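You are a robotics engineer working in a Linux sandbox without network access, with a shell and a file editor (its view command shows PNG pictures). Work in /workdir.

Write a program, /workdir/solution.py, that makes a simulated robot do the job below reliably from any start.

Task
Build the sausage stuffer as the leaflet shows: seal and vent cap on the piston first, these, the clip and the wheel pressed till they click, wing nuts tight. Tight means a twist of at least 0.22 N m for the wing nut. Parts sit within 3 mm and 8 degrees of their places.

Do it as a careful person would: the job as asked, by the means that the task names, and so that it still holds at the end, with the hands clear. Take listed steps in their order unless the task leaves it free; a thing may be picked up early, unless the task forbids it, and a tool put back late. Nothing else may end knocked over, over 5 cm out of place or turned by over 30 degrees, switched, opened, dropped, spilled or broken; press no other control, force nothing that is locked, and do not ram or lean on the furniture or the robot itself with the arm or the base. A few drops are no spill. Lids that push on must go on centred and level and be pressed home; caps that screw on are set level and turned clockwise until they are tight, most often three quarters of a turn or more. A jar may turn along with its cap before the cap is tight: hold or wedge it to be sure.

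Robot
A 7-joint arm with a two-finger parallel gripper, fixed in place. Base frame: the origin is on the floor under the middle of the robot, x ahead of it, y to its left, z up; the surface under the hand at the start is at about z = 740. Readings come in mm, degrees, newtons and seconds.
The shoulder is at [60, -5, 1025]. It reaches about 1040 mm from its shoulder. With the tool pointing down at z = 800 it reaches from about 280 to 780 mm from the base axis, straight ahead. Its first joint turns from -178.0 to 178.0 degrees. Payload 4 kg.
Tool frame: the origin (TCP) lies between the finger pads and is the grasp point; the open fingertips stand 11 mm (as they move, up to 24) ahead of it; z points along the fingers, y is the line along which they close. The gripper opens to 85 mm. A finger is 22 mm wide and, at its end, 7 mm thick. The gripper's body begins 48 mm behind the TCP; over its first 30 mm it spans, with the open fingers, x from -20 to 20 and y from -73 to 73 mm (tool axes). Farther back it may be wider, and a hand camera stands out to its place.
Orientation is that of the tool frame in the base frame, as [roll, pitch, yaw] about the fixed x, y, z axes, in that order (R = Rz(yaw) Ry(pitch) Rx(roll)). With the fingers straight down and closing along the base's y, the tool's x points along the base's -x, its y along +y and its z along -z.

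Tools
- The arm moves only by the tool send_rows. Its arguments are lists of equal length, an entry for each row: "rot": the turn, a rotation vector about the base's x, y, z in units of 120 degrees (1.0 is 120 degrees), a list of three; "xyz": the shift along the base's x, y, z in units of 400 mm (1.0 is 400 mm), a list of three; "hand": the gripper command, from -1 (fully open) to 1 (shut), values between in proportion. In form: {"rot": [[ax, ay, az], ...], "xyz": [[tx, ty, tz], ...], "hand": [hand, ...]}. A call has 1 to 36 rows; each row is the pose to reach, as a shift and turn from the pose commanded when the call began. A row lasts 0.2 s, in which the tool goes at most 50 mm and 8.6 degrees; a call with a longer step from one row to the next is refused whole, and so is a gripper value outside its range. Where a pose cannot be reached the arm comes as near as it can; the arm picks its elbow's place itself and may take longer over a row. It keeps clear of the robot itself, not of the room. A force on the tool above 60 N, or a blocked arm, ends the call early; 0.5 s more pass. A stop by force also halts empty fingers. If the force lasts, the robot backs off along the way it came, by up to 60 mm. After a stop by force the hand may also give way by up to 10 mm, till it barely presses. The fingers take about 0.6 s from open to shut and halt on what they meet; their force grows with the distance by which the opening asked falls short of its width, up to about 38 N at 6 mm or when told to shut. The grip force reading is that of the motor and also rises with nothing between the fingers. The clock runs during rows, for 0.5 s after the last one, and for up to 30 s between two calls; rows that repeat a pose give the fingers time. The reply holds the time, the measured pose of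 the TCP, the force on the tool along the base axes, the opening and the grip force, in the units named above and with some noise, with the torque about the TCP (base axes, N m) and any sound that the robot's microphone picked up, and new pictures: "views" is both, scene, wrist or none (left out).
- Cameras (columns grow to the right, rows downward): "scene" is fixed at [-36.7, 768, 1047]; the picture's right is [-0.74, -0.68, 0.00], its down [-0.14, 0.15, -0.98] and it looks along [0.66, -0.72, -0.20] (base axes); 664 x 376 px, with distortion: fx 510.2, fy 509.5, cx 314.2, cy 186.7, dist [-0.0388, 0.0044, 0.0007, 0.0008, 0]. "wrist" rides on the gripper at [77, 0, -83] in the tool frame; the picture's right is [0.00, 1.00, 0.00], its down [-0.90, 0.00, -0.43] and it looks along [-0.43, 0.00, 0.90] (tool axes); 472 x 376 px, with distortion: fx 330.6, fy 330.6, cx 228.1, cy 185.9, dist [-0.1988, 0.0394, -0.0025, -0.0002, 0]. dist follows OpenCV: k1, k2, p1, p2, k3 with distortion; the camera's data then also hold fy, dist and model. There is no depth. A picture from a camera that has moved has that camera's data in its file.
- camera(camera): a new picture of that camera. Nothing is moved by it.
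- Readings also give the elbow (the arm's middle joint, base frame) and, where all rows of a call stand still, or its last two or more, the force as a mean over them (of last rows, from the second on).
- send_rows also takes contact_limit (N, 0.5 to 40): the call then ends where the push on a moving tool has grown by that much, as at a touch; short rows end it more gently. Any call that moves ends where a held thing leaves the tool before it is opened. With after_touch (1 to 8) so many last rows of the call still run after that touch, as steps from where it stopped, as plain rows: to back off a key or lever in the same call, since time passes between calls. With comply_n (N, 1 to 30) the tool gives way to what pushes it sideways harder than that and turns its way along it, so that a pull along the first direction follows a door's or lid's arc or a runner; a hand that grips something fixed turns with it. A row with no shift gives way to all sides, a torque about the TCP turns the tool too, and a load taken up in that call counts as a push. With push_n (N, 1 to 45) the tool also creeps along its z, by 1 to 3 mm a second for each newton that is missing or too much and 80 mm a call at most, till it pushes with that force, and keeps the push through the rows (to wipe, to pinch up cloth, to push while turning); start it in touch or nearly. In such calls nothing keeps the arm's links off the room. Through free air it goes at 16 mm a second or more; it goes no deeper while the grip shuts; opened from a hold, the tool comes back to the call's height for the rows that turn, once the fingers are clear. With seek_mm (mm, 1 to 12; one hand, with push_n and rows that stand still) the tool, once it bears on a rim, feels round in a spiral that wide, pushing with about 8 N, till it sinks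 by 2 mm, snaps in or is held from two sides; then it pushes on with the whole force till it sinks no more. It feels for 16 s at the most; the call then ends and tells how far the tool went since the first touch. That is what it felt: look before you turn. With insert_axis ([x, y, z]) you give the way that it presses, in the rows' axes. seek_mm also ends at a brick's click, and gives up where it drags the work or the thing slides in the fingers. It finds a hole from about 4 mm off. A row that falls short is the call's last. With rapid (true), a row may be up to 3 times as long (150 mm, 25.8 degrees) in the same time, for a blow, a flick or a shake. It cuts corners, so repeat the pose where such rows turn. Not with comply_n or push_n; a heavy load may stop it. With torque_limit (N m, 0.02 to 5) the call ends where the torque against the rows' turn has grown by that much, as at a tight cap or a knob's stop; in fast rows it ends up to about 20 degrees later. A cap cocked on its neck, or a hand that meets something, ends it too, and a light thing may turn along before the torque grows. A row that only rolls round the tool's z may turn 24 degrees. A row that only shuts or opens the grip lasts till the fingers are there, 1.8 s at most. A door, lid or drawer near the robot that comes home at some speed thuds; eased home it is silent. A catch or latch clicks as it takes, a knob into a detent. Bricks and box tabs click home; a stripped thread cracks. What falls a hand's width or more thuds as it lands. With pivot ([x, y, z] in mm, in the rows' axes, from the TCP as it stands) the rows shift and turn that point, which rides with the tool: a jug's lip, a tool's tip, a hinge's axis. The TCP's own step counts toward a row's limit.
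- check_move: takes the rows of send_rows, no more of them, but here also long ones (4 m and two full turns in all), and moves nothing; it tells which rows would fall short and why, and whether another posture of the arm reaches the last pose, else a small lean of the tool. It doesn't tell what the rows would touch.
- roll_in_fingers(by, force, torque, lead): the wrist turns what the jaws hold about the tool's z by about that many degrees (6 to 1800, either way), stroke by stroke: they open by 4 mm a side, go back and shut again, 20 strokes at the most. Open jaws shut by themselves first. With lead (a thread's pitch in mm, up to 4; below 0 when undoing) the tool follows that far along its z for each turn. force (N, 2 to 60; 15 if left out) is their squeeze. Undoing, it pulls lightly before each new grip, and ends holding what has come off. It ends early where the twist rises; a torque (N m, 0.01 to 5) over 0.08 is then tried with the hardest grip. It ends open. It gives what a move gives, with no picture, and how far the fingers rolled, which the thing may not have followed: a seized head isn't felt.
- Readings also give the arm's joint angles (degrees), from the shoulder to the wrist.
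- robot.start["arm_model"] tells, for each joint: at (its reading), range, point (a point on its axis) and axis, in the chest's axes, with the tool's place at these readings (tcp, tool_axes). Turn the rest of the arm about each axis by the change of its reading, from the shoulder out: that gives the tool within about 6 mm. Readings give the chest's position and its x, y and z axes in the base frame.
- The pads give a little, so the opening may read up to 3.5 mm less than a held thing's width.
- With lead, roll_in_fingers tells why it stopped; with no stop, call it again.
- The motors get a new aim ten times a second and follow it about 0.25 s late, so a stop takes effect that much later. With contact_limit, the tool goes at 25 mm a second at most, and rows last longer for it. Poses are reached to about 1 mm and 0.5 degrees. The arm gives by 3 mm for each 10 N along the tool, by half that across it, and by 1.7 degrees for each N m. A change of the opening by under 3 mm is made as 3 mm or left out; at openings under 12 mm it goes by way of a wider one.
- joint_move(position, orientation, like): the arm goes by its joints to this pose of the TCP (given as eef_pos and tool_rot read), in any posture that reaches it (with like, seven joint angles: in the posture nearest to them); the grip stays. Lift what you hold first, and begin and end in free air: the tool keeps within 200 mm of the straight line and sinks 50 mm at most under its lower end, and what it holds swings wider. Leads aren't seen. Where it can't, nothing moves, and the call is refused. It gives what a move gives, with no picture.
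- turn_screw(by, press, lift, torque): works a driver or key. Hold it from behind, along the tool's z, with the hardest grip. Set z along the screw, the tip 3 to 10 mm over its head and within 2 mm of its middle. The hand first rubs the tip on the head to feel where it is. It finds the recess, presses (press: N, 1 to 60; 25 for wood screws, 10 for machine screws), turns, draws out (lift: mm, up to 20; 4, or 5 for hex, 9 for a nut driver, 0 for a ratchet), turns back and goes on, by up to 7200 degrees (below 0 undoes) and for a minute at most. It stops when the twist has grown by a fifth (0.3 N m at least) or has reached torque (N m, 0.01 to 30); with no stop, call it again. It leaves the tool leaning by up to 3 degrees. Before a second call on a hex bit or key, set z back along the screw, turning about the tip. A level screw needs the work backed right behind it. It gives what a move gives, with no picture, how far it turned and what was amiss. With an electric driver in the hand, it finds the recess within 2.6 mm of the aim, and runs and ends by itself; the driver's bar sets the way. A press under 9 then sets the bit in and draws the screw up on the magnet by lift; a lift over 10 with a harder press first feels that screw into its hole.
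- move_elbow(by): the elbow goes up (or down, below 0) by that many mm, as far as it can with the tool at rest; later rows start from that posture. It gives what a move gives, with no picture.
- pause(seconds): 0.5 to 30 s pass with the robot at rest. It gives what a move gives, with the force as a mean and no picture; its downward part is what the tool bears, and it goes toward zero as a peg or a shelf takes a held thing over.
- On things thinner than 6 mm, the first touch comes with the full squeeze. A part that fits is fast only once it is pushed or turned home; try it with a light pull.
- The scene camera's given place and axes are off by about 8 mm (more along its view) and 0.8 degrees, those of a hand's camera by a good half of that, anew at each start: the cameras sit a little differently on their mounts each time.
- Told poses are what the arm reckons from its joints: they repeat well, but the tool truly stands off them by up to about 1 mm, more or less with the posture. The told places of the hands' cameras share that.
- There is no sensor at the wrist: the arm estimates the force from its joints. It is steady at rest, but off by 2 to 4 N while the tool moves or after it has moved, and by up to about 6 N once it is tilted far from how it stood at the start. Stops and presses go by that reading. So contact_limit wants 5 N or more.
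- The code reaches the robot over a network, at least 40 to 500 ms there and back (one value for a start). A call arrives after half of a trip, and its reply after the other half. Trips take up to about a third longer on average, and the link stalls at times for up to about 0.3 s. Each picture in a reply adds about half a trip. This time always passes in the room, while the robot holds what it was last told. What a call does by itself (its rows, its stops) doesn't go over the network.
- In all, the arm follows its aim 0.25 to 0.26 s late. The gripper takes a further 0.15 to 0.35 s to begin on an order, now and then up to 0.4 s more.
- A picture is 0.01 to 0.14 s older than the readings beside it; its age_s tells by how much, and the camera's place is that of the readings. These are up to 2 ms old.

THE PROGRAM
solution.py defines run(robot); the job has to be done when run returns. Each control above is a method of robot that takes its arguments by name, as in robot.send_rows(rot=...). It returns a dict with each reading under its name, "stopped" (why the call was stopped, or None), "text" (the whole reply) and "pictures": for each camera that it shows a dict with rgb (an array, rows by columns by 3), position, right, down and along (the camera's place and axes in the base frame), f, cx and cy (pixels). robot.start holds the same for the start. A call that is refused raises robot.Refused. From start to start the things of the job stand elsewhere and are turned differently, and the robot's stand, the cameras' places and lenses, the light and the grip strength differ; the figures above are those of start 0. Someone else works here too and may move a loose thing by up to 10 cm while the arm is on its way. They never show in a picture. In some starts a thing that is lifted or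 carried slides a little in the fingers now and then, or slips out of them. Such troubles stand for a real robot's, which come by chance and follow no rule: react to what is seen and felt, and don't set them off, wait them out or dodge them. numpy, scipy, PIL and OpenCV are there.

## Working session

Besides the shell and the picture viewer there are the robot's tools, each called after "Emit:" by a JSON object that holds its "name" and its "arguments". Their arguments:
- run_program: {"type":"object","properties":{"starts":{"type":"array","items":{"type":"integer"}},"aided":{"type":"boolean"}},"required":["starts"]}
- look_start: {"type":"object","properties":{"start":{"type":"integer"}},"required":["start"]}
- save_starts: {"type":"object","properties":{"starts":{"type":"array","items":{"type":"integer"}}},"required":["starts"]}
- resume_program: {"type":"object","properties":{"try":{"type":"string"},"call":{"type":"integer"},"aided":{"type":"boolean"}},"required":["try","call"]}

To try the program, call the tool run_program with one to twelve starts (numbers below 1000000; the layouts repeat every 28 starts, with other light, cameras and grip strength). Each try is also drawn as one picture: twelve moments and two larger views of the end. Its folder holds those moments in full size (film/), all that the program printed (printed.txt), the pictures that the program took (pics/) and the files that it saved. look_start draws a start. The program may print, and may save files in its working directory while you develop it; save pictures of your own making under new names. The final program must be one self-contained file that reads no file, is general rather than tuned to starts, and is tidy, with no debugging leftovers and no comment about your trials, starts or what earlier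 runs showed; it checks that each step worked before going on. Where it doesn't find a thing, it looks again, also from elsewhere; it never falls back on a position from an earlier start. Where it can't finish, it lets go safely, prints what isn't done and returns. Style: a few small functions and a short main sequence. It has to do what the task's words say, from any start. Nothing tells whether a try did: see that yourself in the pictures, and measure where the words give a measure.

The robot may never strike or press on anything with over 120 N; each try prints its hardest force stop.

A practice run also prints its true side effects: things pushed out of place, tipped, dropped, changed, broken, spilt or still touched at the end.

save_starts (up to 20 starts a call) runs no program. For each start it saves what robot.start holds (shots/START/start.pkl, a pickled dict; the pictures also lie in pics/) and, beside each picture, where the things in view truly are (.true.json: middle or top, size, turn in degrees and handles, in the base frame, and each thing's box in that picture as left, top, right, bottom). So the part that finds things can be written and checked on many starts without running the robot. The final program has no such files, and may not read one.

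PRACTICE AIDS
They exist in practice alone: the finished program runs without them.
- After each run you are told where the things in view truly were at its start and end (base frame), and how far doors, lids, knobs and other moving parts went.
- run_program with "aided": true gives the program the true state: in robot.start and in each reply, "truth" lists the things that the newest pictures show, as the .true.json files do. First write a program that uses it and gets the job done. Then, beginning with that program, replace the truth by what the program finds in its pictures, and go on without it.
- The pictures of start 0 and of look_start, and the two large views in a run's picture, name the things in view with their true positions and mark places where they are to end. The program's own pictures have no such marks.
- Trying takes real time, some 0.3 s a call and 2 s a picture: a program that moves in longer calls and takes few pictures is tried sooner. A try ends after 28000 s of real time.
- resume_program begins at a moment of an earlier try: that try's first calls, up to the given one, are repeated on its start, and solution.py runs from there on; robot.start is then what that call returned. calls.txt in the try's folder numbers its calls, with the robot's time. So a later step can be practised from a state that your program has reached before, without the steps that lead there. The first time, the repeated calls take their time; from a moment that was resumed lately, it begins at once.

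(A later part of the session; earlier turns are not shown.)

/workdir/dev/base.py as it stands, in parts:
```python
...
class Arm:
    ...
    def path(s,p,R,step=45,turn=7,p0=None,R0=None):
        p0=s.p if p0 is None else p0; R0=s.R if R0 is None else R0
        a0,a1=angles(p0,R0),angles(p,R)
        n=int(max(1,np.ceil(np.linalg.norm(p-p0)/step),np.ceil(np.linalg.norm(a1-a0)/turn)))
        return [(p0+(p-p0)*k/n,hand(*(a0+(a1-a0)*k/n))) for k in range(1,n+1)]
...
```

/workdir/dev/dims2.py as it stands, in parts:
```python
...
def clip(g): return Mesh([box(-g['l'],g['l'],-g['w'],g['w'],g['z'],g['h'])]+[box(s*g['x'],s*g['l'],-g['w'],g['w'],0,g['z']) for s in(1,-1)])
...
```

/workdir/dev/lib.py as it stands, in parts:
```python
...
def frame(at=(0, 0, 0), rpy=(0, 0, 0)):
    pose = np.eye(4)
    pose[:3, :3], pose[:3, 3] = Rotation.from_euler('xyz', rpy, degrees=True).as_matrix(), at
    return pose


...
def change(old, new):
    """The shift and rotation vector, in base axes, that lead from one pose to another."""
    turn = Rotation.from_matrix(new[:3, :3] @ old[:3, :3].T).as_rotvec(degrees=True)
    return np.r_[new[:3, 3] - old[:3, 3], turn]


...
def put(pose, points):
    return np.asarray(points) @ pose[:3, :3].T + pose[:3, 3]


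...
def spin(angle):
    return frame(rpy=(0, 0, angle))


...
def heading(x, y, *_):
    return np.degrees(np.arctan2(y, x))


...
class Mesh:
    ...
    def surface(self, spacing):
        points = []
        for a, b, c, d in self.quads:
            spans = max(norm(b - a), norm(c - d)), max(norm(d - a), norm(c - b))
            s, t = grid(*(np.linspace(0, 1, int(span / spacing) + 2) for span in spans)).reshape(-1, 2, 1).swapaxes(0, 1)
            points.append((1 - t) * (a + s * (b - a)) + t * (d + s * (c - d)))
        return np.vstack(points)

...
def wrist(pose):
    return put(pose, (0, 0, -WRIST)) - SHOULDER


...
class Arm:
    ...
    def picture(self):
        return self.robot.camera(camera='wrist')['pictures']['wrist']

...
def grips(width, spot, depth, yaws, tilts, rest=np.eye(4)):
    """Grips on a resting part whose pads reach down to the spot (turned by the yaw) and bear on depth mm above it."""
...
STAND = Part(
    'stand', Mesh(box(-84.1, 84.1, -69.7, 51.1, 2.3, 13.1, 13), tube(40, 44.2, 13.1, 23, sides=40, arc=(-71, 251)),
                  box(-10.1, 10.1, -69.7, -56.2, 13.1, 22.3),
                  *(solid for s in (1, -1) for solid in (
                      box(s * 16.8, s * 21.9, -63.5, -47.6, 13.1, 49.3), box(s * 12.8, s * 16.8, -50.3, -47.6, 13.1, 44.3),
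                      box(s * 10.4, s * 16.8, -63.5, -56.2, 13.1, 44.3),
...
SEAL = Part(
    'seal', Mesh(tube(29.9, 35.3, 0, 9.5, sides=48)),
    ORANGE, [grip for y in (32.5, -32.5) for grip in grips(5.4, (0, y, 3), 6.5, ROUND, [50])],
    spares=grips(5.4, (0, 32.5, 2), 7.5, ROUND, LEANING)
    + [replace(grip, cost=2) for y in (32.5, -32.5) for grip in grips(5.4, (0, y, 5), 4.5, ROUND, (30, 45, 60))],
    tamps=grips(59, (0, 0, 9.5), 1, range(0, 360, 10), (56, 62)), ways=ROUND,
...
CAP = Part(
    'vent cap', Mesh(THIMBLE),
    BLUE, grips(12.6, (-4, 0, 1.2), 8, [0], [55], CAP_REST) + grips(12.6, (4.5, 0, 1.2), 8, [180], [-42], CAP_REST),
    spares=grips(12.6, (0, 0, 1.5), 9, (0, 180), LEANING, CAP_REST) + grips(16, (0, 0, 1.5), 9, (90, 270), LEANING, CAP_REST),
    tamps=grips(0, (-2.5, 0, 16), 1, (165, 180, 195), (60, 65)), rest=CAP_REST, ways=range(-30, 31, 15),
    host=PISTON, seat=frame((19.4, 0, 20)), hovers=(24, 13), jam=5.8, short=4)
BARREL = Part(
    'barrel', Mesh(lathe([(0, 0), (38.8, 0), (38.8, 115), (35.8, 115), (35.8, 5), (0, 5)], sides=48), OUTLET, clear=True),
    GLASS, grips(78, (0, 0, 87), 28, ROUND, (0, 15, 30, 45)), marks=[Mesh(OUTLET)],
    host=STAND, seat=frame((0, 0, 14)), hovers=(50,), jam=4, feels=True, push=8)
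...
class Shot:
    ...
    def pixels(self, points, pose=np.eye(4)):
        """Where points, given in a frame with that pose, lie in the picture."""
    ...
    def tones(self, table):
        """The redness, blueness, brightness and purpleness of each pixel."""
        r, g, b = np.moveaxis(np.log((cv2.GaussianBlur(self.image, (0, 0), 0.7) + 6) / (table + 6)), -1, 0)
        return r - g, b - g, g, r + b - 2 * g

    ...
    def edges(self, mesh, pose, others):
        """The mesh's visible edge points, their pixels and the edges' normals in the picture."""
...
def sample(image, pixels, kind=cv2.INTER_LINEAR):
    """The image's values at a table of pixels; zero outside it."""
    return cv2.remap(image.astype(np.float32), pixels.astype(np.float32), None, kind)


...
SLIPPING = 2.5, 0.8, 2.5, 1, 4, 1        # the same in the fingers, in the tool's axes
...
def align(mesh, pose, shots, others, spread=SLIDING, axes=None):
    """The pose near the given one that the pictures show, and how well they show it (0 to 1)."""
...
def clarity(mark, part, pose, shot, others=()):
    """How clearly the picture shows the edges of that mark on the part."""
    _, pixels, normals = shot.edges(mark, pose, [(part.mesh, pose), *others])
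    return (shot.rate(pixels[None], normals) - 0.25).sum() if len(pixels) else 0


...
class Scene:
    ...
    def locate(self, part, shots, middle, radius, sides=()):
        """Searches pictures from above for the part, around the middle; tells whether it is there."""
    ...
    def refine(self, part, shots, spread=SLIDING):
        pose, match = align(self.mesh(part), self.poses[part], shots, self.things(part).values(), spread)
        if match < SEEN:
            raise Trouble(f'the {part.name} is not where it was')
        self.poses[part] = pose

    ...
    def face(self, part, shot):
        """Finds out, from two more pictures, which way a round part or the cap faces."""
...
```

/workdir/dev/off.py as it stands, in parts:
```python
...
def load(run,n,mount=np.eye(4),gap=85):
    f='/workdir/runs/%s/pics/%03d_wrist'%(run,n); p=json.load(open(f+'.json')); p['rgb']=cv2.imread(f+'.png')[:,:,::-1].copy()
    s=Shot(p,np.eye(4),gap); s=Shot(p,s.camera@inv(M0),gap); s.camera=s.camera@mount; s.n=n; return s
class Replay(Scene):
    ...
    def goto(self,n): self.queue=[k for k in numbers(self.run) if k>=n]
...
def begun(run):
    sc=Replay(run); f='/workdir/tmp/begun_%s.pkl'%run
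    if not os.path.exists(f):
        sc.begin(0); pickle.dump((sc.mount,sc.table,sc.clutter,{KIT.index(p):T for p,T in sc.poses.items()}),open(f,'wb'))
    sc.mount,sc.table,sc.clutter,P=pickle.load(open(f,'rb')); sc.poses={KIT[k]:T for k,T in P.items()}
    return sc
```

View /workdir/runs/087_start179/film.png

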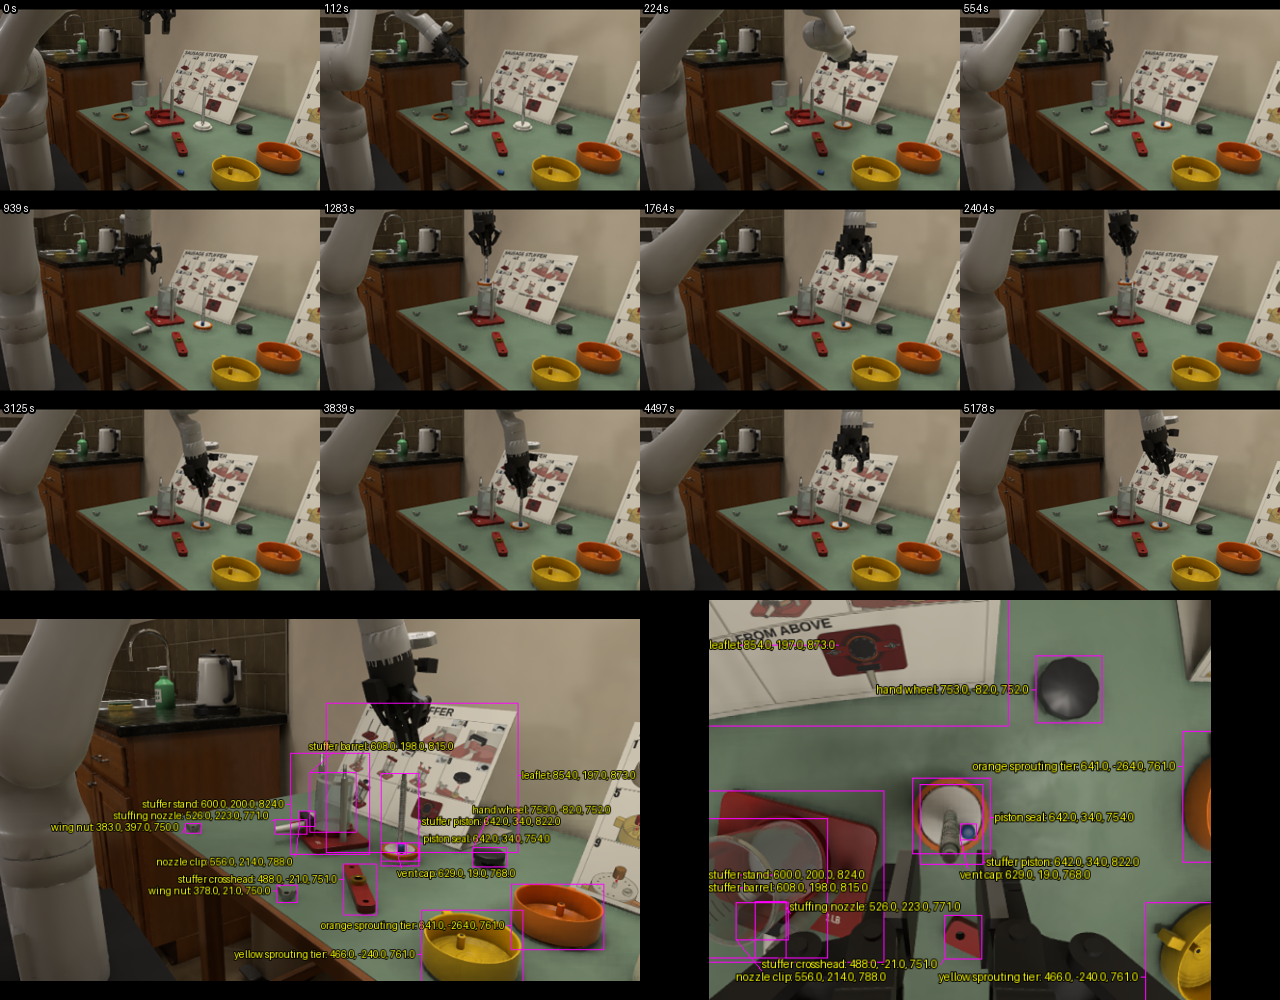

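```bash
cd /workdir; cat src/d_vision.py src/e_search.py
```

```text
# ---------------------------------------------------------------- pictures

class Shot:
    """A picture of the hand camera. Things in it are pairs of a mesh and a pose."""

    def __init__(self, picture, tool, gap):
        self.picture, self.tool, self.fingers = picture, tool, (gripper(round(gap), False), tool)
        self.image = cv2.GaussianBlur(picture['rgb'].astype(np.float32), (0, 0), 0.7)
        self.camera = np.eye(4)
        self.camera[:3] = np.transpose([picture[key] for key in ('right', 'down', 'along', 'position')])

    def pixels(self, points, pose=np.eye(4)):
        """Where points, given in a frame with that pose, lie in the picture."""
        points = put(inv(self.camera) @ pose, points)
        x, y = np.moveaxis(np.clip(points[..., :2] / np.maximum(points[..., 2:], 1), -1.2, 1.2), -1, 0)
        p, (k1, k2, p1, p2, _) = self.picture, self.picture['dist']
        r = x * x + y * y
        gain = 1 + k1 * r + k2 * r * r
        return np.stack([p['cx'] + p['f'] * (x * gain + 2 * p1 * x * y + p2 * (r + 2 * x * x)),
                         p['cy'] + p['fy'] * (y * gain + p1 * (r + 2 * y * y) + 2 * p2 * x * y)], -1)

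    def shows(self, pixels):
        return ((pixels > 3) & (pixels < np.array(self.image.shape[1::-1]) - 4)).all(-1)

    def cover(self, things, margin=2):
        """The mask of the pixels that the things cover."""
        mask = np.zeros(self.image.shape[:2], np.uint8)
        for mesh, pose in things:
            for quad in self.pixels(mesh.quads, pose).round().astype(np.int32):
                cv2.fillConvexPoly(mask, quad, 1)
        return cv2.dilate(mask, np.ones((2 * margin + 1,) * 2)) > 0

    def tones(self, table):
        """The redness, blueness, brightness and purpleness of each pixel."""
        r, g, b = np.moveaxis(np.log((cv2.GaussianBlur(self.image, (0, 0), 0.7) + 6) / (table + 6)), -1, 0)
        return r - g, b - g, g, r + b - 2 * g

    def coloured(self, colour, table):
        """The mask of the pixels that have this colour."""
        return np.all([(low < tone) & (tone < high) for tone, (low, high) in zip(self.tones(table), colour)], 0)

    def sees(self, points, mesh, pose, others):
        """Which of the mesh's points are in the picture, and not hidden."""
        seen = self.shows(self.pixels(points, pose))
        for blind, at in (self.fingers, (mesh, pose), *others):
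            seen[seen] = ~blind.hides(put(inv(at), self.camera[:3, 3]), put(inv(at) @ pose, points[seen]))
        return seen

    def fill(self, mask, mesh, pose, others):
        """The share of the mesh's visible surface that lies in the mask."""
        points = mesh.surface(2)
        pixels = self.pixels(points[self.sees(points, mesh, pose, others)], pose).round().astype(int)
        return mask[pixels[:, 1], pixels[:, 0]].sum() / (len(pixels) + 10)

    def edges(self, mesh, pose, others):
        """The mesh's visible edge points, their pixels and the edges' normals in the picture."""
        eye = put(inv(pose), self.camera[:3, 3])
        scale = norm(eye) / self.picture['f']
        points, along = mesh.outline(eye, 3 * scale)
        pixels = self.pixels(points, pose)
        along = self.pixels(points + along * scale, pose) - pixels
        seen = self.sees(points, mesh, pose, others) & (norm(along, axis=1) > 0.3)
        return points[seen], pixels[seen], along[seen, ::-1] * (1, -1) / norm(along[seen], axis=1, keepdims=True)

    @cached_property
    def grain(self):
        """For each pixel, the doubled angle of its gradient as a vector, whose length nears 1 on an edge."""
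        y, x = np.gradient(self.image, axis=(0, 1)) / np.sqrt(self.image.mean(2, keepdims=True) + 20)
        xx, xy, yy = (cv2.GaussianBlur(term.sum(2), (0, 0), 0.6) for term in (x * x, x * y, y * y))
        return np.dstack([xx - yy, 2 * xy]) * (~self.cover([self.fingers]) / (xx + yy + 0.15))[..., None]

    def rate(self, pixels, normals):
        """How clearly an edge with that normal lies at each pixel (up to 1)."""
        x, y = normals.T
        return (sample(self.grain, pixels) * np.c_[x * x - y * y, 2 * x * y]).sum(-1)

    def seek(self, pixels, normals, reach):
        """How far along each normal the likeliest edge lies, and how strong it is."""
        marks = np.arange(-reach - 1, reach + 1.1, 0.5)
        lines = pixels[:, None] + marks[:, None] * normals[:, None]
        shade = np.mean([sample(self.image, lines + normals[:, None, ::-1] * (side, -side), cv2.INTER_CUBIC)
                         for side in (-1.2, 0, 1.2)], 0)
        slope = norm(shade[:, 2:] - shade[:, :-2], axis=2) / np.sqrt(shade[:, 1:-1].mean(2).clip(0) + 20)
        a, b, c, marks = slope[:, :-2], slope[:, 1:-1], slope[:, 2:], marks[2:-2]
        merit = np.where((b >= a) & (b > c), np.sqrt(b) * np.exp(-(marks / reach) ** 2), 0)
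        best = np.arange(len(pixels)), merit.argmax(1)
        a, b, c = a[best], b[best], c[best]
        return marks[best[1]] + (a - c) / np.minimum(a - 2 * b + c, -1e-6) / 4, np.where(merit[best] > 0, b, 0)


def sample(image, pixels, kind=cv2.INTER_LINEAR):
    """The image's values at a table of pixels; zero outside it."""
    return cv2.remap(image.astype(np.float32), pixels.astype(np.float32), None, kind)


def scan(mesh, pose, shots, others, shifts):
    """For each of the shifts, how many of the mesh's edges it puts on those of the pictures."""
    merit = -norm(shifts, axis=1) / 10
    for shot in shots:
        points, _, normals = shot.edges(mesh, pose, others)
        if len(points):
            merit += shot.rate(shot.pixels(put(pose, points) + shifts[:, None]), normals).sum(1)
    return merit


def fit(mesh, shots, others, place, spread, start, reaches):
    """Finds the numbers x, each about zero within its spread, at which the mesh's edges at the pose place(x, shot)
    lie on those of the pictures. Also tells what share of its edges were found there."""
    x = np.divide(start, np.maximum(spread, 1e-6))
    for reach in reaches:
        rows = [np.zeros((0, len(x) + 2))]
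        for shot in shots:
            points, pixels, normals = shot.edges(mesh, place(x * spread, shot), others)
            if len(points):
                nudged = (place((x + dx) * spread, shot) for dx in np.eye(len(x)) / 100)
                slopes = [100 * ((shot.pixels(points, pose) - pixels) * normals).sum(1) for pose in nudged]
                rows.append(np.column_stack([*slopes, *shot.seek(pixels, normals, reach)]))
        *slopes, offsets, strengths = np.vstack(rows).T
        slopes, trust, step = np.array(slopes), np.minimum(strengths / 0.6, 1) ** 2, 0 * x
        for k in range(6):
            weights = trust / (1 + ((offsets - step @ slopes) / (reach / (3 + k) + 0.15)) ** 2) / 4
            step = np.linalg.solve(slopes * weights @ slopes.T + np.eye(len(x)), slopes * weights @ offsets - x)
        x += step
    return x * spread, (trust * np.exp(-(offsets - step @ slopes) ** 2)).sum() / (len(trust) + 10) * (1.4 if mesh.clear else 1)


SLIDING = 20, 20, 0, 0, 0, 20            # how far a part can be off on the table: along x, y, z and about them
SLIPPING = 2.5, 0.8, 2.5, 1, 4, 1        # the same in the fingers, in the tool's axes
FINE = 4, 3, 2, 2


def align(mesh, pose, shots, others, spread=SLIDING, axes=None):
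    """The pose near the given one that the pictures show, and how well they show it (0 to 1)."""
    axes = frame(pose[:3, 3]) if axes is None else axes
    shots = [shot for shot in shots if shot.shows(shot.pixels(mesh.corners, pose)).any()]

    def place(x, shot=None):
        return axes @ twist(x) @ inv(axes) @ pose
    shifts = grid(*(np.arange(-n, n + 1) for n in np.minimum(np.multiply(spread[:3], 3.2), 8).astype(int))).reshape(-1, 3)
    turns = grid(*((0, -2, 2, -4, 4, -6, 6) if s > 3 else [0] for s in spread[3:])).reshape(-1, 3)
    merits = np.array([scan(mesh, place(np.r_[0, 0, 0, turn]), shots, others, shifts @ axes[:3, :3].T) for turn in turns])
    turn, shift = np.unravel_index(merits.argmax(), merits.shape)
    starts = {(0,) * 6, (*shifts[shift], *turns[turn])}
    x, match = max((fit(mesh, shots, others, place, spread, start, FINE) for start in starts), key=lambda found: found[1])
    return place(x), match


def tumble(mesh, pose, masks, others):
    """Like align, for a thing that may lie askew on another. Masks tell where each picture has its colour.
    Poses are drawn at random, lifted toward the camera and tilted, and then ever closer about the best ones."""
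    body = np.random.permutation(mesh.surface(2))[:100]
    pivot = put(pose, body).mean(0)
    shots = [shot for shot in masks if shot.shows(shot.pixels(mesh.corners, pose)).any()] or list(masks)
    ray = np.r_[shots[0].camera[:3, 3] - pivot, 0, 0, 0]
    steps = np.random.normal(0, (4, 4, 2, 15, 15, 15), (400, 6)) + np.random.uniform(0, 40, (400, 1)) * ray / ray[2]

    def place(x, shot=None):
        return frame(pivot) @ twist(best.mean(0) + x) @ frame(-pivot) @ pose

    def scattered(points):
        turns = Rotation.from_rotvec(-steps[:, 3:], degrees=True).as_matrix()
        return (put(pose, points) - pivot) @ turns + pivot + steps[:, None, :3]
    for k in range(12):
        low = scattered(body)[..., 2].min(1) - TABLE
        merit = -abs(low - low.clip(-2, 40)) / 5 - norm(steps[:, 3:], axis=1) / 400
        for shot in shots:
            merit += sample(masks[shot], shot.pixels(scattered(body))).mean(1)
            if k > 1 and len((edges := shot.edges(mesh, place(0), others))[0]):
                merit += shot.rate(shot.pixels(scattered(edges[0][::2])), edges[2][::2]).sum(1) / (len(edges[0]) / 2 + 5)
        best = steps[merit.argsort()[-40:]]
        steps = np.random.multivariate_normal(best.mean(0), 1.7 * np.cov(best.T), len(steps))
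    x, match = fit(mesh, shots, others, place, (5, 5, 5, 8, 8, 8), np.zeros(6), (6,) + FINE)
    return place(x), match


def calibrate(pose, shots):
    """The stand's pose, and the error in the camera's told place, from views of the stand."""
    def place(x, shot):
        return shot.camera @ inv(twist(x[6:])) @ inv(shot.camera) @ moved(pose, x[:6])
    x, match = fit(STAND.mesh, shots, [], place, SLIDING + (8, 8, 8, 1, 1, 1), np.zeros(12), (14, 12, 10, 8, 6) + FINE)
    return moved(pose, x[:6]), twist(x[6:]), match


def clarity(mark, part, pose, shot, others=()):
    """How clearly the picture shows the edges of that mark on the part."""
    _, pixels, normals = shot.edges(mark, pose, [(part.mesh, pose), *others])
    return (shot.rate(pixels[None], normals) - 0.25).sum() if len(pixels) else 0


def orient(part, pose, shots, others, table):
    """The pose turned about the part's axis so that one of its marks lies where the pictures show it.
    On a clear part, the mark also stands out by hiding the table's green."""
    greys = {shot: shot.tones(table)[3].clip(0, 0.2) * part.mesh.clear for shot in shots}

    def merit(mark, pose):
        return sum(clarity(mark, part, pose, shot, others) + 150 * sample(grey, shot.pixels(mark.surface(3)[None], pose)).mean()
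                   for shot, grey in greys.items())
    return max(product(part.marks, (pose @ spin(angle) for angle in range(0, 360, 3))), key=lambda pair: merit(*pair))[1]


def pallor(pose, shot):
    """How light the barrel is where it should be at that pose: at its milky bottom or, if it lies, at its white rim."""
    if abs(pose[2, 2]) > 0.7:
        rings = put(pose, lathe([(20, 0)], sides=48))
    else:
        rings = put(pose, lathe([(38.8, z) for z in range(108, 118)], sides=48))
        rings = rings[:, rings[0, :, 2] > rings[0, :, 2].mean() + 25]
    return np.log(np.median(sample(shot.image[..., 0], shot.pixels(rings)), axis=1).max() + 6)


def hollow(pose, shots):
    """How much darker than its rim the middle of the lying cap's end is: over 0.7 at a hole, and just 0.7 if unseen."""
    shot = min(shots, key=lambda shot: put(inv(pose), shot.camera[:3, 3])[2])
    eye = put(inv(pose), shot.camera[:3, 3])
    if -eye[2] < 0.45 * norm(eye):
        return 0.7
    face = grid(np.arange(-2.5, 2.6, 0.5), np.arange(-6, 6.1, 0.5), [0])[:, :, 0]
    blue = cv2.blur(sample(shot.image, shot.pixels(face, pose))[..., 2], (3, 3)) + 4
    return np.log(np.minimum(blue[:, :8].max(1), blue[:, -8:].max(1)) / blue[:, 9:-9].min(1)).max()


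# ---------------------------------------------------------------- searching the table

CORNER, CELLS = np.array([150, -500]), (900, 1400)           # of the table's maps, whose cells are 1 mm wide


def plane(height, middle=CORNER, radius=np.inf):
    """Points 2 mm apart at that height above the table: all over it, or around a middle."""
    low, high = np.maximum(CORNER, middle[:2] - radius), np.minimum(CORNER + CELLS, middle[:2] + radius)
    return grid(np.arange(low[0], high[0], 2), np.arange(low[1], high[1], 2), [TABLE + height])[:, :, 0]


def table_colour(shots):
    """The commonest colour ahead of the robot."""
    ahead = plane(0, np.array([590, 200]), 200)[::3, ::3]
    colours = np.vstack([sample(shot.image, shot.pixels(ahead))[shot.shows(shot.pixels(ahead))] for shot in shots])
    tints = np.log(colours[:, ::2] + 6) - np.log(colours[:, 1:2] + 6)
    counts, *marks = np.histogram2d(*tints.T, bins=[np.arange(-1, 1, 0.04)] * 2)
    peak = [mark[k] + 0.02 for mark, k in zip(marks, np.unravel_index(counts.argmax(), counts.shape))]
    return np.median(colours[norm(tints - peak, axis=1) < 0.06], axis=0)


def spot(part, rest, shots, others, table, middle=CORNER, radius=np.inf):
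    """The likeliest poses of the part in that rest, with how well its colour fills its outline and the table's surrounds it."""
    body = put(rest, part.mesh.surface(1.5))
    slabs = (body[abs(body[:, 2] - level) < 13.5] for level in range(13, 120, 13))
    body = max(slabs, key=lambda slab: len(np.unique(slab[:, :2] // 2, axis=0)))            # its broadest layer
    colours = [part.colour] + [SEAL.colour, CAP.colour] * (part is PISTON) + [STEEL] * (part is PISTON and rest is not part.rest)
    centre = (body.min(0) + body.max(0)) / 2
    points, sums = plane(centre[2], middle, radius), 0
    for shot in shots:
        own = np.any([shot.coloured(colour, table) for colour in colours], 0)
        masks = own, shot.coloured(GREEN, table), np.ones(own.shape)
        sums += sample(np.dstack(masks) * ~shot.cover([shot.fingers, *others])[..., None], shot.pixels(points))
    own, green, _ = np.moveaxis(2 * sums / (sums[..., 2:] + 0.1) - 1, -1, 0)
    yaws, merits = range(0, 360, 360 if part in (SEAL, PISTON) and rest is part.rest else 10), []
    for yaw in yaws:
        half = int(norm(body - centre, axis=1).max() / 2) + 8
        inside = np.zeros((2 * half + 1,) * 2, np.float32)
        inside[tuple((put(spin(yaw), body - centre)[:, :2] / 2 + half).round().astype(int).T)] = 1
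        halo = cv2.dilate(inside, np.ones((13, 13))) - cv2.dilate(inside, np.ones((5, 5)))
        merits.append(cv2.filter2D(own, -1, inside / inside.sum()) + cv2.filter2D(green / 3 - own, -1, halo / halo.sum()))
    merits = np.array(merits) / 2.33
    for _ in range(3):
        turn, x, y = np.unravel_index(merits.argmax(), merits.shape)
        for k in range(turn, turn - len(yaws), -3):
            if k == turn or merits[k, x, y] > max(0.5, merits[turn, x, y] - 0.12):
                yield frame(points[x, y], (0, 0, yaws[k])) @ frame(-centre) @ rest, merits[turn, x, y]
        merits[:, norm(points - points[x, y], axis=2) < 25] = -1


def chart(shots, things, table):
    """A height map of what else stands on the table: each spot is as high as no picture sees past it."""
    def seen(masks, level):
        return np.any([sample(mask, shot.pixels(plane(level))) > 0.5 for mask, shot in zip(masks, shots)], 0)
    greens = [np.uint8(shot.coloured(GREEN, table) & ~shot.cover([shot.fingers])) for shot in shots]
    greens = [cv2.morphologyEx(green, cv2.MORPH_OPEN, np.ones((3, 3))) for green in greens]
    bare = cv2.erode(np.uint8(seen(greens, 0)), np.ones((9, 9)))
    outlines, _ = cv2.findContours(bare, cv2.RETR_EXTERNAL, cv2.CHAIN_APPROX_SIMPLE)
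    taken = cv2.fillConvexPoly(np.zeros(plane(0).shape[:2], np.uint8), cv2.convexHull(max(outlines, key=cv2.contourArea)), 1)
    heights, clear = TABLE - 1 + np.float32(taken), [green | shot.cover(things, 4) for green, shot in zip(greens, shots)]
    for low, high in pairwise((4, 25, 50, 90, 140, 200, 270)):
        taken = cv2.morphologyEx(taken & ~seen(clear, low), cv2.MORPH_OPEN, np.ones((5, 5)))
        heights[taken > 0] = TABLE + high
    return heights.repeat(2, 0).repeat(2, 1)
```

```bash
cd /workdir; ls runs/087_start179/pics | head -8; grep -n camera runs/087_start179/calls.txt | sed -n 1,70p | cut -c1-120; sed -n 1,6p runs/087_start179/calls.txt | cut -c1-200
```

```text
000_scene.json
000_scene.png
000_wrist.json
000_wrist.png
005_wrist.json
005_wrist.png
009_wrist.json
009_wrist.png
4:4 9.9 s camera
7:7 13.9 s camera
10:10 18.2 s camera
14:14 24.0 s camera
17:17 28.3 s camera
20:20 31.7 s camera
23:23 35.0 s camera
26:26 38.4 s camera
29:29 41.7 s camera
32:32 79.4 s camera
35:35 87.1 s camera
41:41 98.6 s camera
47:47 111.0 s camera
51:51 116.3 s camera
55:55 126.1 s camera
60:60 134.5 s camera
67:67 148.1 s camera
72:72 158.9 s camera
79:79 173.5 s camera
91:91 193.1 s camera
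93:93 200.4 s camera
100:100 210.7 s camera
108:108 229.1 s camera
125:125 255.2 s camera
130:130 263.8 s camera
137:137 277.1 s camera
143:143 291.9 s camera
148:148 305.1 s camera
153:153 317.8 s camera
158:158 326.5 s camera
196:196 374.7 s camera
201:201 383.3 s camera
208:208 396.6 s camera
213:213 407.2 s camera
218:218 416.3 s camera
223:223 426.3 s camera
229:229 444.6 s camera
243:243 472.2 s camera
245:245 474.0 s camera
257:257 489.3 s camera
263:263 499.9 s camera
275:275 520.8 s camera
280:280 530.6 s camera
286:286 542.8 s camera
292:292 555.7 s camera
308:308 584.5 s camera
313:313 595.8 s camera
320:320 610.5 s camera
326:326 623.9 s camera
353:353 653.6 s camera
365:365 689.1 s camera
378:378 725.3 s camera
393:393 764.5 s camera
406:406 801.4 s camera
422:422 842.1 s camera
439:439 883.4 s camera
454:454 922.8 s camera
459:459 941.0 s camera
465:465 956.6 s camera
476:476 975.3 s camera
478:478 977.1 s camera
487:487 992.7 s camera
492:492 1002.7 s camera
497:497 1013.7 s camera
510:510 1038.1 s camera
523:523 1056.7 s camera
530:530 1070.3 s camera
535:535 1078.7 s camera
542:542 1092.1 s camera
549:549 1106.2 s camera
1 4.2 s joint_move
2 8.5 s joint_move
3 9.7 s send_rows
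4 9.9 s camera
5 12.4 s joint_move
6 13.6 s send_rows
```

```bash
cd /workdir; python3 - <<'E'
import cv2,numpy as np,glob,os
ns=sorted(int(os.path.basename(f).split('_')[0]) for f in glob.glob('runs/087_start179/pics/*wrist.png'))
sel=[n for n in ns if 290<=n<=480]
print(sel)
ims=[]
for n in sel:
    im=cv2.imread('runs/087_start179/pics/%03d_wrist.png'%n); cv2.putText(im,str(n),(5,20),0,0.7,(0,255,255),2); ims.append(im)
while len(ims)%4: ims.append(0*ims[0])
cv2.imwrite('/tmp/sheet.jpg',np.vstack([np.hstack(ims[i:i+4]) for i in range(0,len(ims),4)]))
E
sed -n 326,378p runs/087_start179/calls.txt | cut -c1-140
```

```text
[294, 301, 313, 319, 325, 332, 349, 354, 361, 368, 396, 409, 423, 439, 453, 469]
326 623.9 s camera
327 626.6 s send_rows
328 628.0 s send_rows
329 630.2 s send_rows
330 631.1 s check_move
331 631.3 s check_move
332 631.6 s check_move
333 631.8 s check_move
334 632.0 s check_move
335 632.3 s check_move
336 632.5 s check_move
337 632.8 s check_move
338 633.0 s check_move
339 633.2 s check_move
340 633.5 s check_move
341 633.8 s check_move
342 634.1 s check_move
343 634.4 s check_move
344 634.6 s check_move
345 634.9 s check_move
346 635.1 s check_move
347 635.4 s check_move
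348 637.5 s send_rows
349 644.0 s joint_move
350 650.5 s joint_move
351 652.2 s send_rows
352 653.3 s send_rows
353 653.6 s camera
354 656.0 s send_rows
355 657.1 s send_rows
356 662.1 s send_rows
357 663.5 s send_rows
358 664.8 s send_rows
359 666.2 s send_rows
360 683.1 s send_rows
361 684.3 s send_rows
362 685.4 s send_rows
363 686.5 s send_rows
364 688.9 s send_rows
365 689.1 s camera
366 691.4 s send_rows
367 692.5 s send_rows
368 693.7 s send_rows
369 694.8 s send_rows
370 699.8 s send_rows
371 701.2 s send_rows
372 702.5 s send_rows
373 719.4 s send_rows
374 720.6 s send_rows
375 721.7 s send_rows
376 723.8 s send_rows
377 725.0 s send_rows
378 725.3 s camera
```

View /tmp/sheet.jpg

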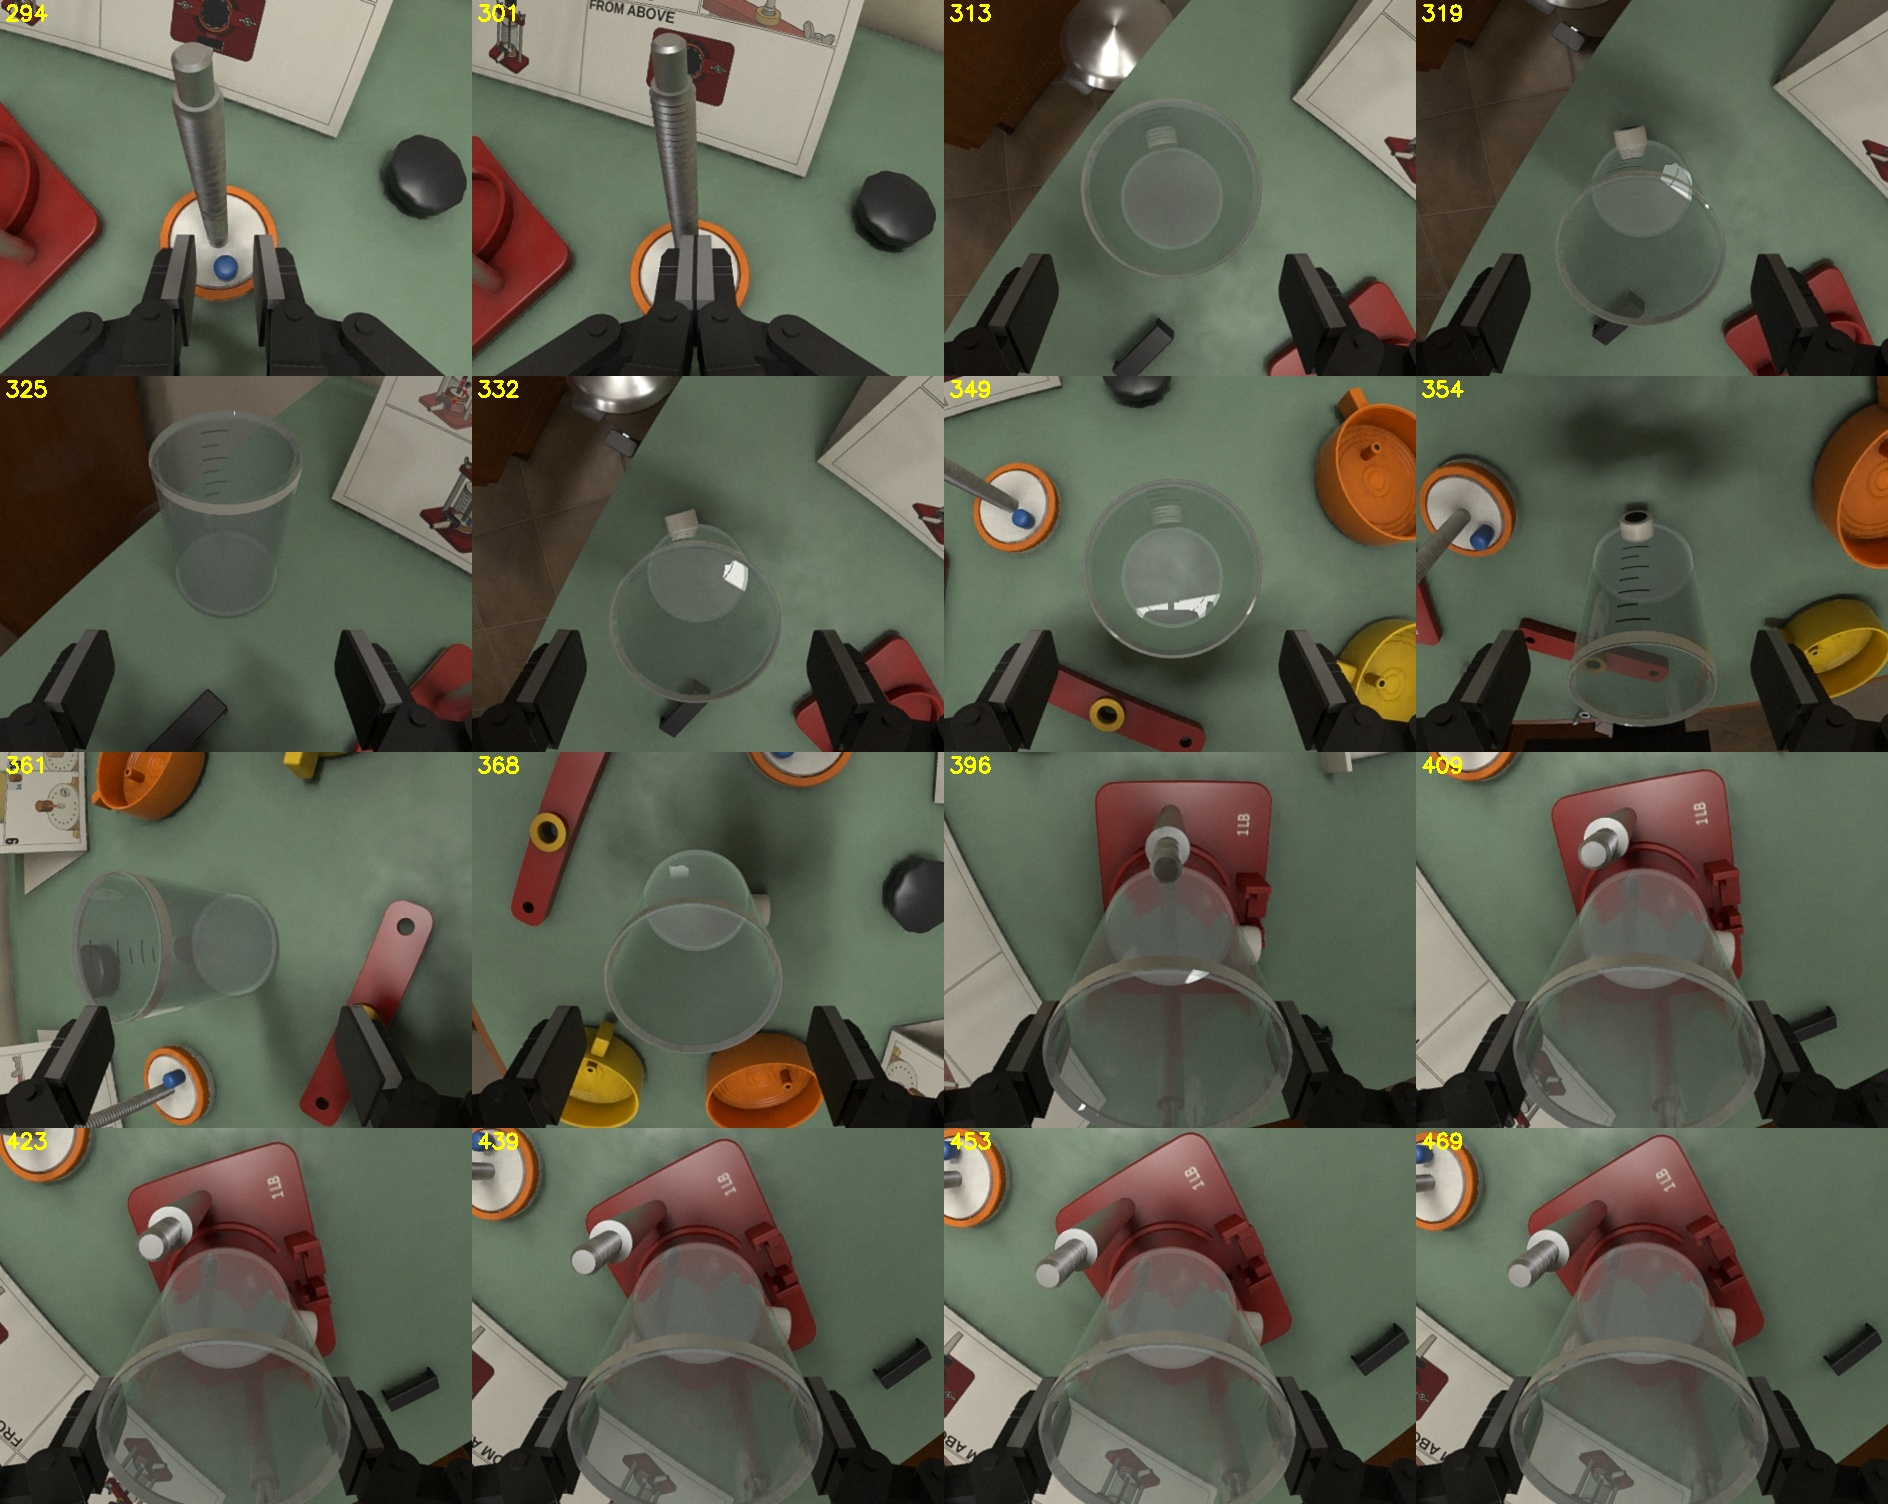

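```bash
cd /workdir/dev; export OMP_NUM_THREADS=1 OPENBLAS_NUM_THREADS=1; cat > t179.py <<'E'
from off import *
run='087_start179'
sc=begun(run)
print('stand',sc.poses[STAND][:3,3].round(1),heading(*sc.poses[STAND][:,0]).round(1), change(frame(),sc.poses[STAND]).round(2))
print('mount',change(frame(),sc.mount).round(2))
for n in (368,396,409,423,439,453,469):
    s=load(run,n,sc.mount,77)
    print(n,s.tool[:3,3].round(1),heading(*s.tool[:,0]).round(1), np.degrees(np.arccos(-s.tool[2,2])).round(1))
sc.fitted=(SEAL,CAP)
for p in (SEAL,CAP): del sc.poses[p]
s=load(run,349,sc.mount)
mid=put(s.camera,(0,0,230))
print(sc.locate(BARREL,[s],mid,130))
sc.goto(354); sc.face(BARREL,s)
print('barrel',sc.poses[BARREL][:3,3].round(1),heading(*sc.poses[BARREL][:,0]).round(1))
sc.refine(BARREL,[load(run,368,sc.mount)],(20,20,0,0,0,1))
print('barrel',sc.poses[BARREL][:3,3].round(1),heading(*sc.poses[BARREL][:,0]).round(1))
pickle.dump(sc.poses[BARREL],open('/tmp/b179.pkl','wb'))
E
python3 t179.py; sed -n 326,460p ../runs/087_start179/calls.txt | grep -v check_move | tr '\n' ';' | cut -c1-3500
```

```text
stand [610.1 196.6 740. ] -107.3 [ 610.05  196.63  740.     -0.     -0.   -107.28]
mount [ 1.84 -3.79 -1.15  0.07 -0.12  0.09]
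368 [583.2 -84.3 890.8] 86.1 1.0
396 [610.1 196.1 904.8] -107.4 1.0
409 [612.6 200.1 902.4] -117.6 1.9
423 [612.1 198.  900.4] -124.0 2.2
439 [612.1 198.  899.2] -133.7 3.2
453 [611.6 196.5 900.3] -136.7 1.7
469 [611.5 196.4 901. ] -137.1 1.9
True
barrel [582.5 -84.6 740. ] 86.2
barrel [581.7 -83.7 740. ] 86.3
326 623.9 s camera;327 626.6 s send_rows;328 628.0 s send_rows;329 630.2 s send_rows;348 637.5 s send_rows;349 644.0 s joint_move;350 650.5 s joint_move;351 652.2 s send_rows;352 653.3 s send_rows;353 653.6 s camera;354 656.0 s send_rows;355 657.1 s send_rows;356 662.1 s send_rows;357 663.5 s send_rows;358 664.8 s send_rows;359 666.2 s send_rows;360 683.1 s send_rows;361 684.3 s send_rows;362 685.4 s send_rows;363 686.5 s send_rows;364 688.9 s send_rows;365 689.1 s camera;366 691.4 s send_rows;367 692.5 s send_rows;368 693.7 s send_rows;369 694.8 s send_rows;370 699.8 s send_rows;371 701.2 s send_rows;372 702.5 s send_rows;373 719.4 s send_rows;374 720.6 s send_rows;375 721.7 s send_rows;376 723.8 s send_rows;377 725.0 s send_rows;378 725.3 s camera;379 727.5 s send_rows;380 728.6 s send_rows;381 729.8 s send_rows;382 730.9 s send_rows;383 732.1 s send_rows;384 733.2 s send_rows;385 738.7 s send_rows;386 740.0 s send_rows;387 741.3 s send_rows;388 758.4 s send_rows;389 759.5 s send_rows;390 760.9 s send_rows;391 762.1 s send_rows;392 764.3 s send_rows;393 764.5 s camera;394 766.6 s send_rows;395 767.7 s send_rows;396 768.8 s send_rows;397 770.0 s send_rows;398 771.1 s send_rows;399 776.8 s send_rows;400 778.2 s send_rows;401 779.5 s send_rows;402 796.4 s send_rows;403 797.6 s send_rows;404 798.8 s send_rows;405 801.1 s send_rows;406 801.4 s camera;407 803.5 s send_rows;408 804.6 s send_rows;409 805.8 s send_rows;410 806.9 s send_rows;411 808.0 s send_rows;412 809.2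 s send_rows;413 810.4 s send_rows;414 811.5 s send_rows;415 817.3 s send_rows;416 818.7 s send_rows;417 820.0 s send_rows;418 837.0 s send_rows;419 838.3 s send_rows;420 839.4 s send_rows;421 841.8 s send_rows;422 842.1 s camera;423 844.2 s send_rows;424 845.4 s send_rows;425 846.5 s send_rows;426 847.6 s send_rows;427 848.9 s send_rows;428 850.0 s send_rows;429 851.1 s send_rows;430 852.3 s send_rows;431 857.8 s send_rows;432 859.1 s send_rows;433 860.5 s send_rows;434 877.5 s send_rows;435 878.6 s send_rows;436 879.8 s send_rows;437 880.9 s send_rows;438 883.1 s send_rows;439 883.4 s camera;440 885.6 s send_rows;441 886.7 s send_rows;442 887.8 s send_rows;443 889.0 s send_rows;444 890.1 s send_rows;445 891.3 s send_rows;446 892.4 s send_rows;447 893.5 s send_rows;448 899.4 s send_rows;449 900.8 s send_rows;450 918.0 s send_rows;451 919.3 s send_rows;452 921.1 s send_rows;453 922.5 s send_rows;454 922.8 s camera;455 924.8 s send_rows;456 932.0 s joint_move;457 939.1 s joint_move;458 940.8 s send_rows;459 941.0 s camera;460 943.0 s send_rows;
```

```bash
cd /workdir/dev; export OMP_NUM_THREADS=1 OPENBLAS_NUM_THREADS=1; cat > t179b.py <<'E'
from off import *
run='087_start179'
sc=begun(run)
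B=pickle.load(open('/tmp/b179.pkl','rb'))
held=inv(BARREL.grips[0].pose)
ims=[]
for n in (396,409,423,469):
    s=load(run,n,sc.mount,77)
    pose,match=align(BARREL.mesh,s.tool@held,[s],[],SLIPPING,s.tool)
    print(n,match,change(held,inv(s.tool)@pose).round(1))
    turns=np.arange(-24,25,2)
    print(' clarity',[round(float(clarity(*BARREL.marks,BARREL,pose@spin(t),s)),1) for t in turns])
    g=s.tones(sc.table)[3].clip(0,.2)
    print(' grey',[round(float(150*sample(g,s.pixels(BARREL.marks[0].surface(3)[None],pose@spin(t))).mean()),1) for t in turns])
    im=cv2.resize(s.picture['rgb'][:,:,::-1],None,fx=6,fy=6,interpolation=cv2.INTER_CUBIC)
    for t,c in ((0,(0,255,0)),(10,(255,255,0)),(-10,(0,255,255))):
        _,px,_=s.edges(BARREL.marks[0],pose@spin(t),[(BARREL.mesh,pose)])
        for p in px: cv2.circle(im,tuple((p*6+2.5).astype(int)),2,c,-1)
    ims.append(im[120*6:260*6,260*6:340*6])
cv2.imwrite('/tmp/sheet.jpg',np.hstack(ims))
E
python3 t179b.py
```

```text
396 0.5880065992758943 [ 0.6 -0.2 -0.7  0.1 -0.1 -0.1]
 clarity [-25.7, -22.7, -19.0, -19.5, -22.4, -17.3, -14.1, -8.3, -10.8, -6.0, 2.0, 6.6, 4.6, 0.7, 2.1, 2.6, 5.3, 6.7, 6.1, 7.0, 6.2, 9.9, 9.2, 10.6, 16.5]
 grey [29.1, 28.7, 28.6, 28.3, 28.1, 27.9, 27.6, 27.3, 27.1, 27.1, 27.2, 27.6, 28.0, 28.3, 28.6, 28.8, 28.9, 29.0, 29.0, 29.0, 29.1, 29.3, 29.6, 29.8, 30.0]
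409 0.6430586589481142 [-0.9  0.8 -0.9 -0.5 -0.9  0.2]
 clarity [-31.9, -26.0, -22.4, -20.0, -18.7, -17.5, -14.4, -11.3, -7.3, -2.4, 1.4, -3.1, -8.3, -6.9, -4.2, -1.5, -0.3, 5.4, 6.3, 7.9, 6.3, 2.8, 6.6, 10.2, 18.5]
 grey [29.0, 28.7, 28.7, 28.6, 28.6, 28.5, 28.4, 28.3, 28.1, 28.1, 28.3, 28.5, 28.7, 28.8, 29.0, 29.0, 29.1, 29.1, 29.1, 29.3, 29.5, 29.8, 30.0, 30.0, 30.0]
423 0.6114323224285028 [-2.8 -0.3 -3.8  0.1 -4.2 -0.2]
 clarity [-39.0, -37.0, -33.0, -25.1, -21.4, -18.8, -18.0, -14.8, -10.1, -6.2, -6.0, -11.7, -8.0, -7.6, -8.6, -2.5, 3.3, 5.6, 7.7, 11.8, 9.4, 11.9, 14.7, 19.2, 24.8]
 grey [29.0, 28.8, 28.6, 28.5, 28.4, 28.3, 28.3, 28.1, 28.0, 27.8, 28.1, 28.4, 28.7, 28.8, 28.9, 29.0, 29.1, 29.1, 29.2, 29.4, 29.7, 29.9, 30.0, 30.0, 30.0]
469 0.6680977854842115 [ 0.8  0.5 -1.4 -0.3  0.1  0.5]
 clarity [-17.6, -21.2, -20.8, -14.3, -13.0, -7.3, -9.3, -6.8, 1.7, 1.2, -4.0, -5.4, -4.9, -2.7, 1.1, 7.3, 12.3, 11.2, 8.5, 5.4, 7.7, 11.2, 15.9, 23.2, 26.3]
 grey [28.4, 28.3, 28.2, 28.1, 28.0, 27.8, 27.5, 27.3, 27.2, 27.6, 28.1, 28.5, 28.6, 28.8, 28.9, 29.0, 29.0, 28.9, 28.9, 29.1, 29.5, 29.9, 30.0, 30.0, 30.0]
```

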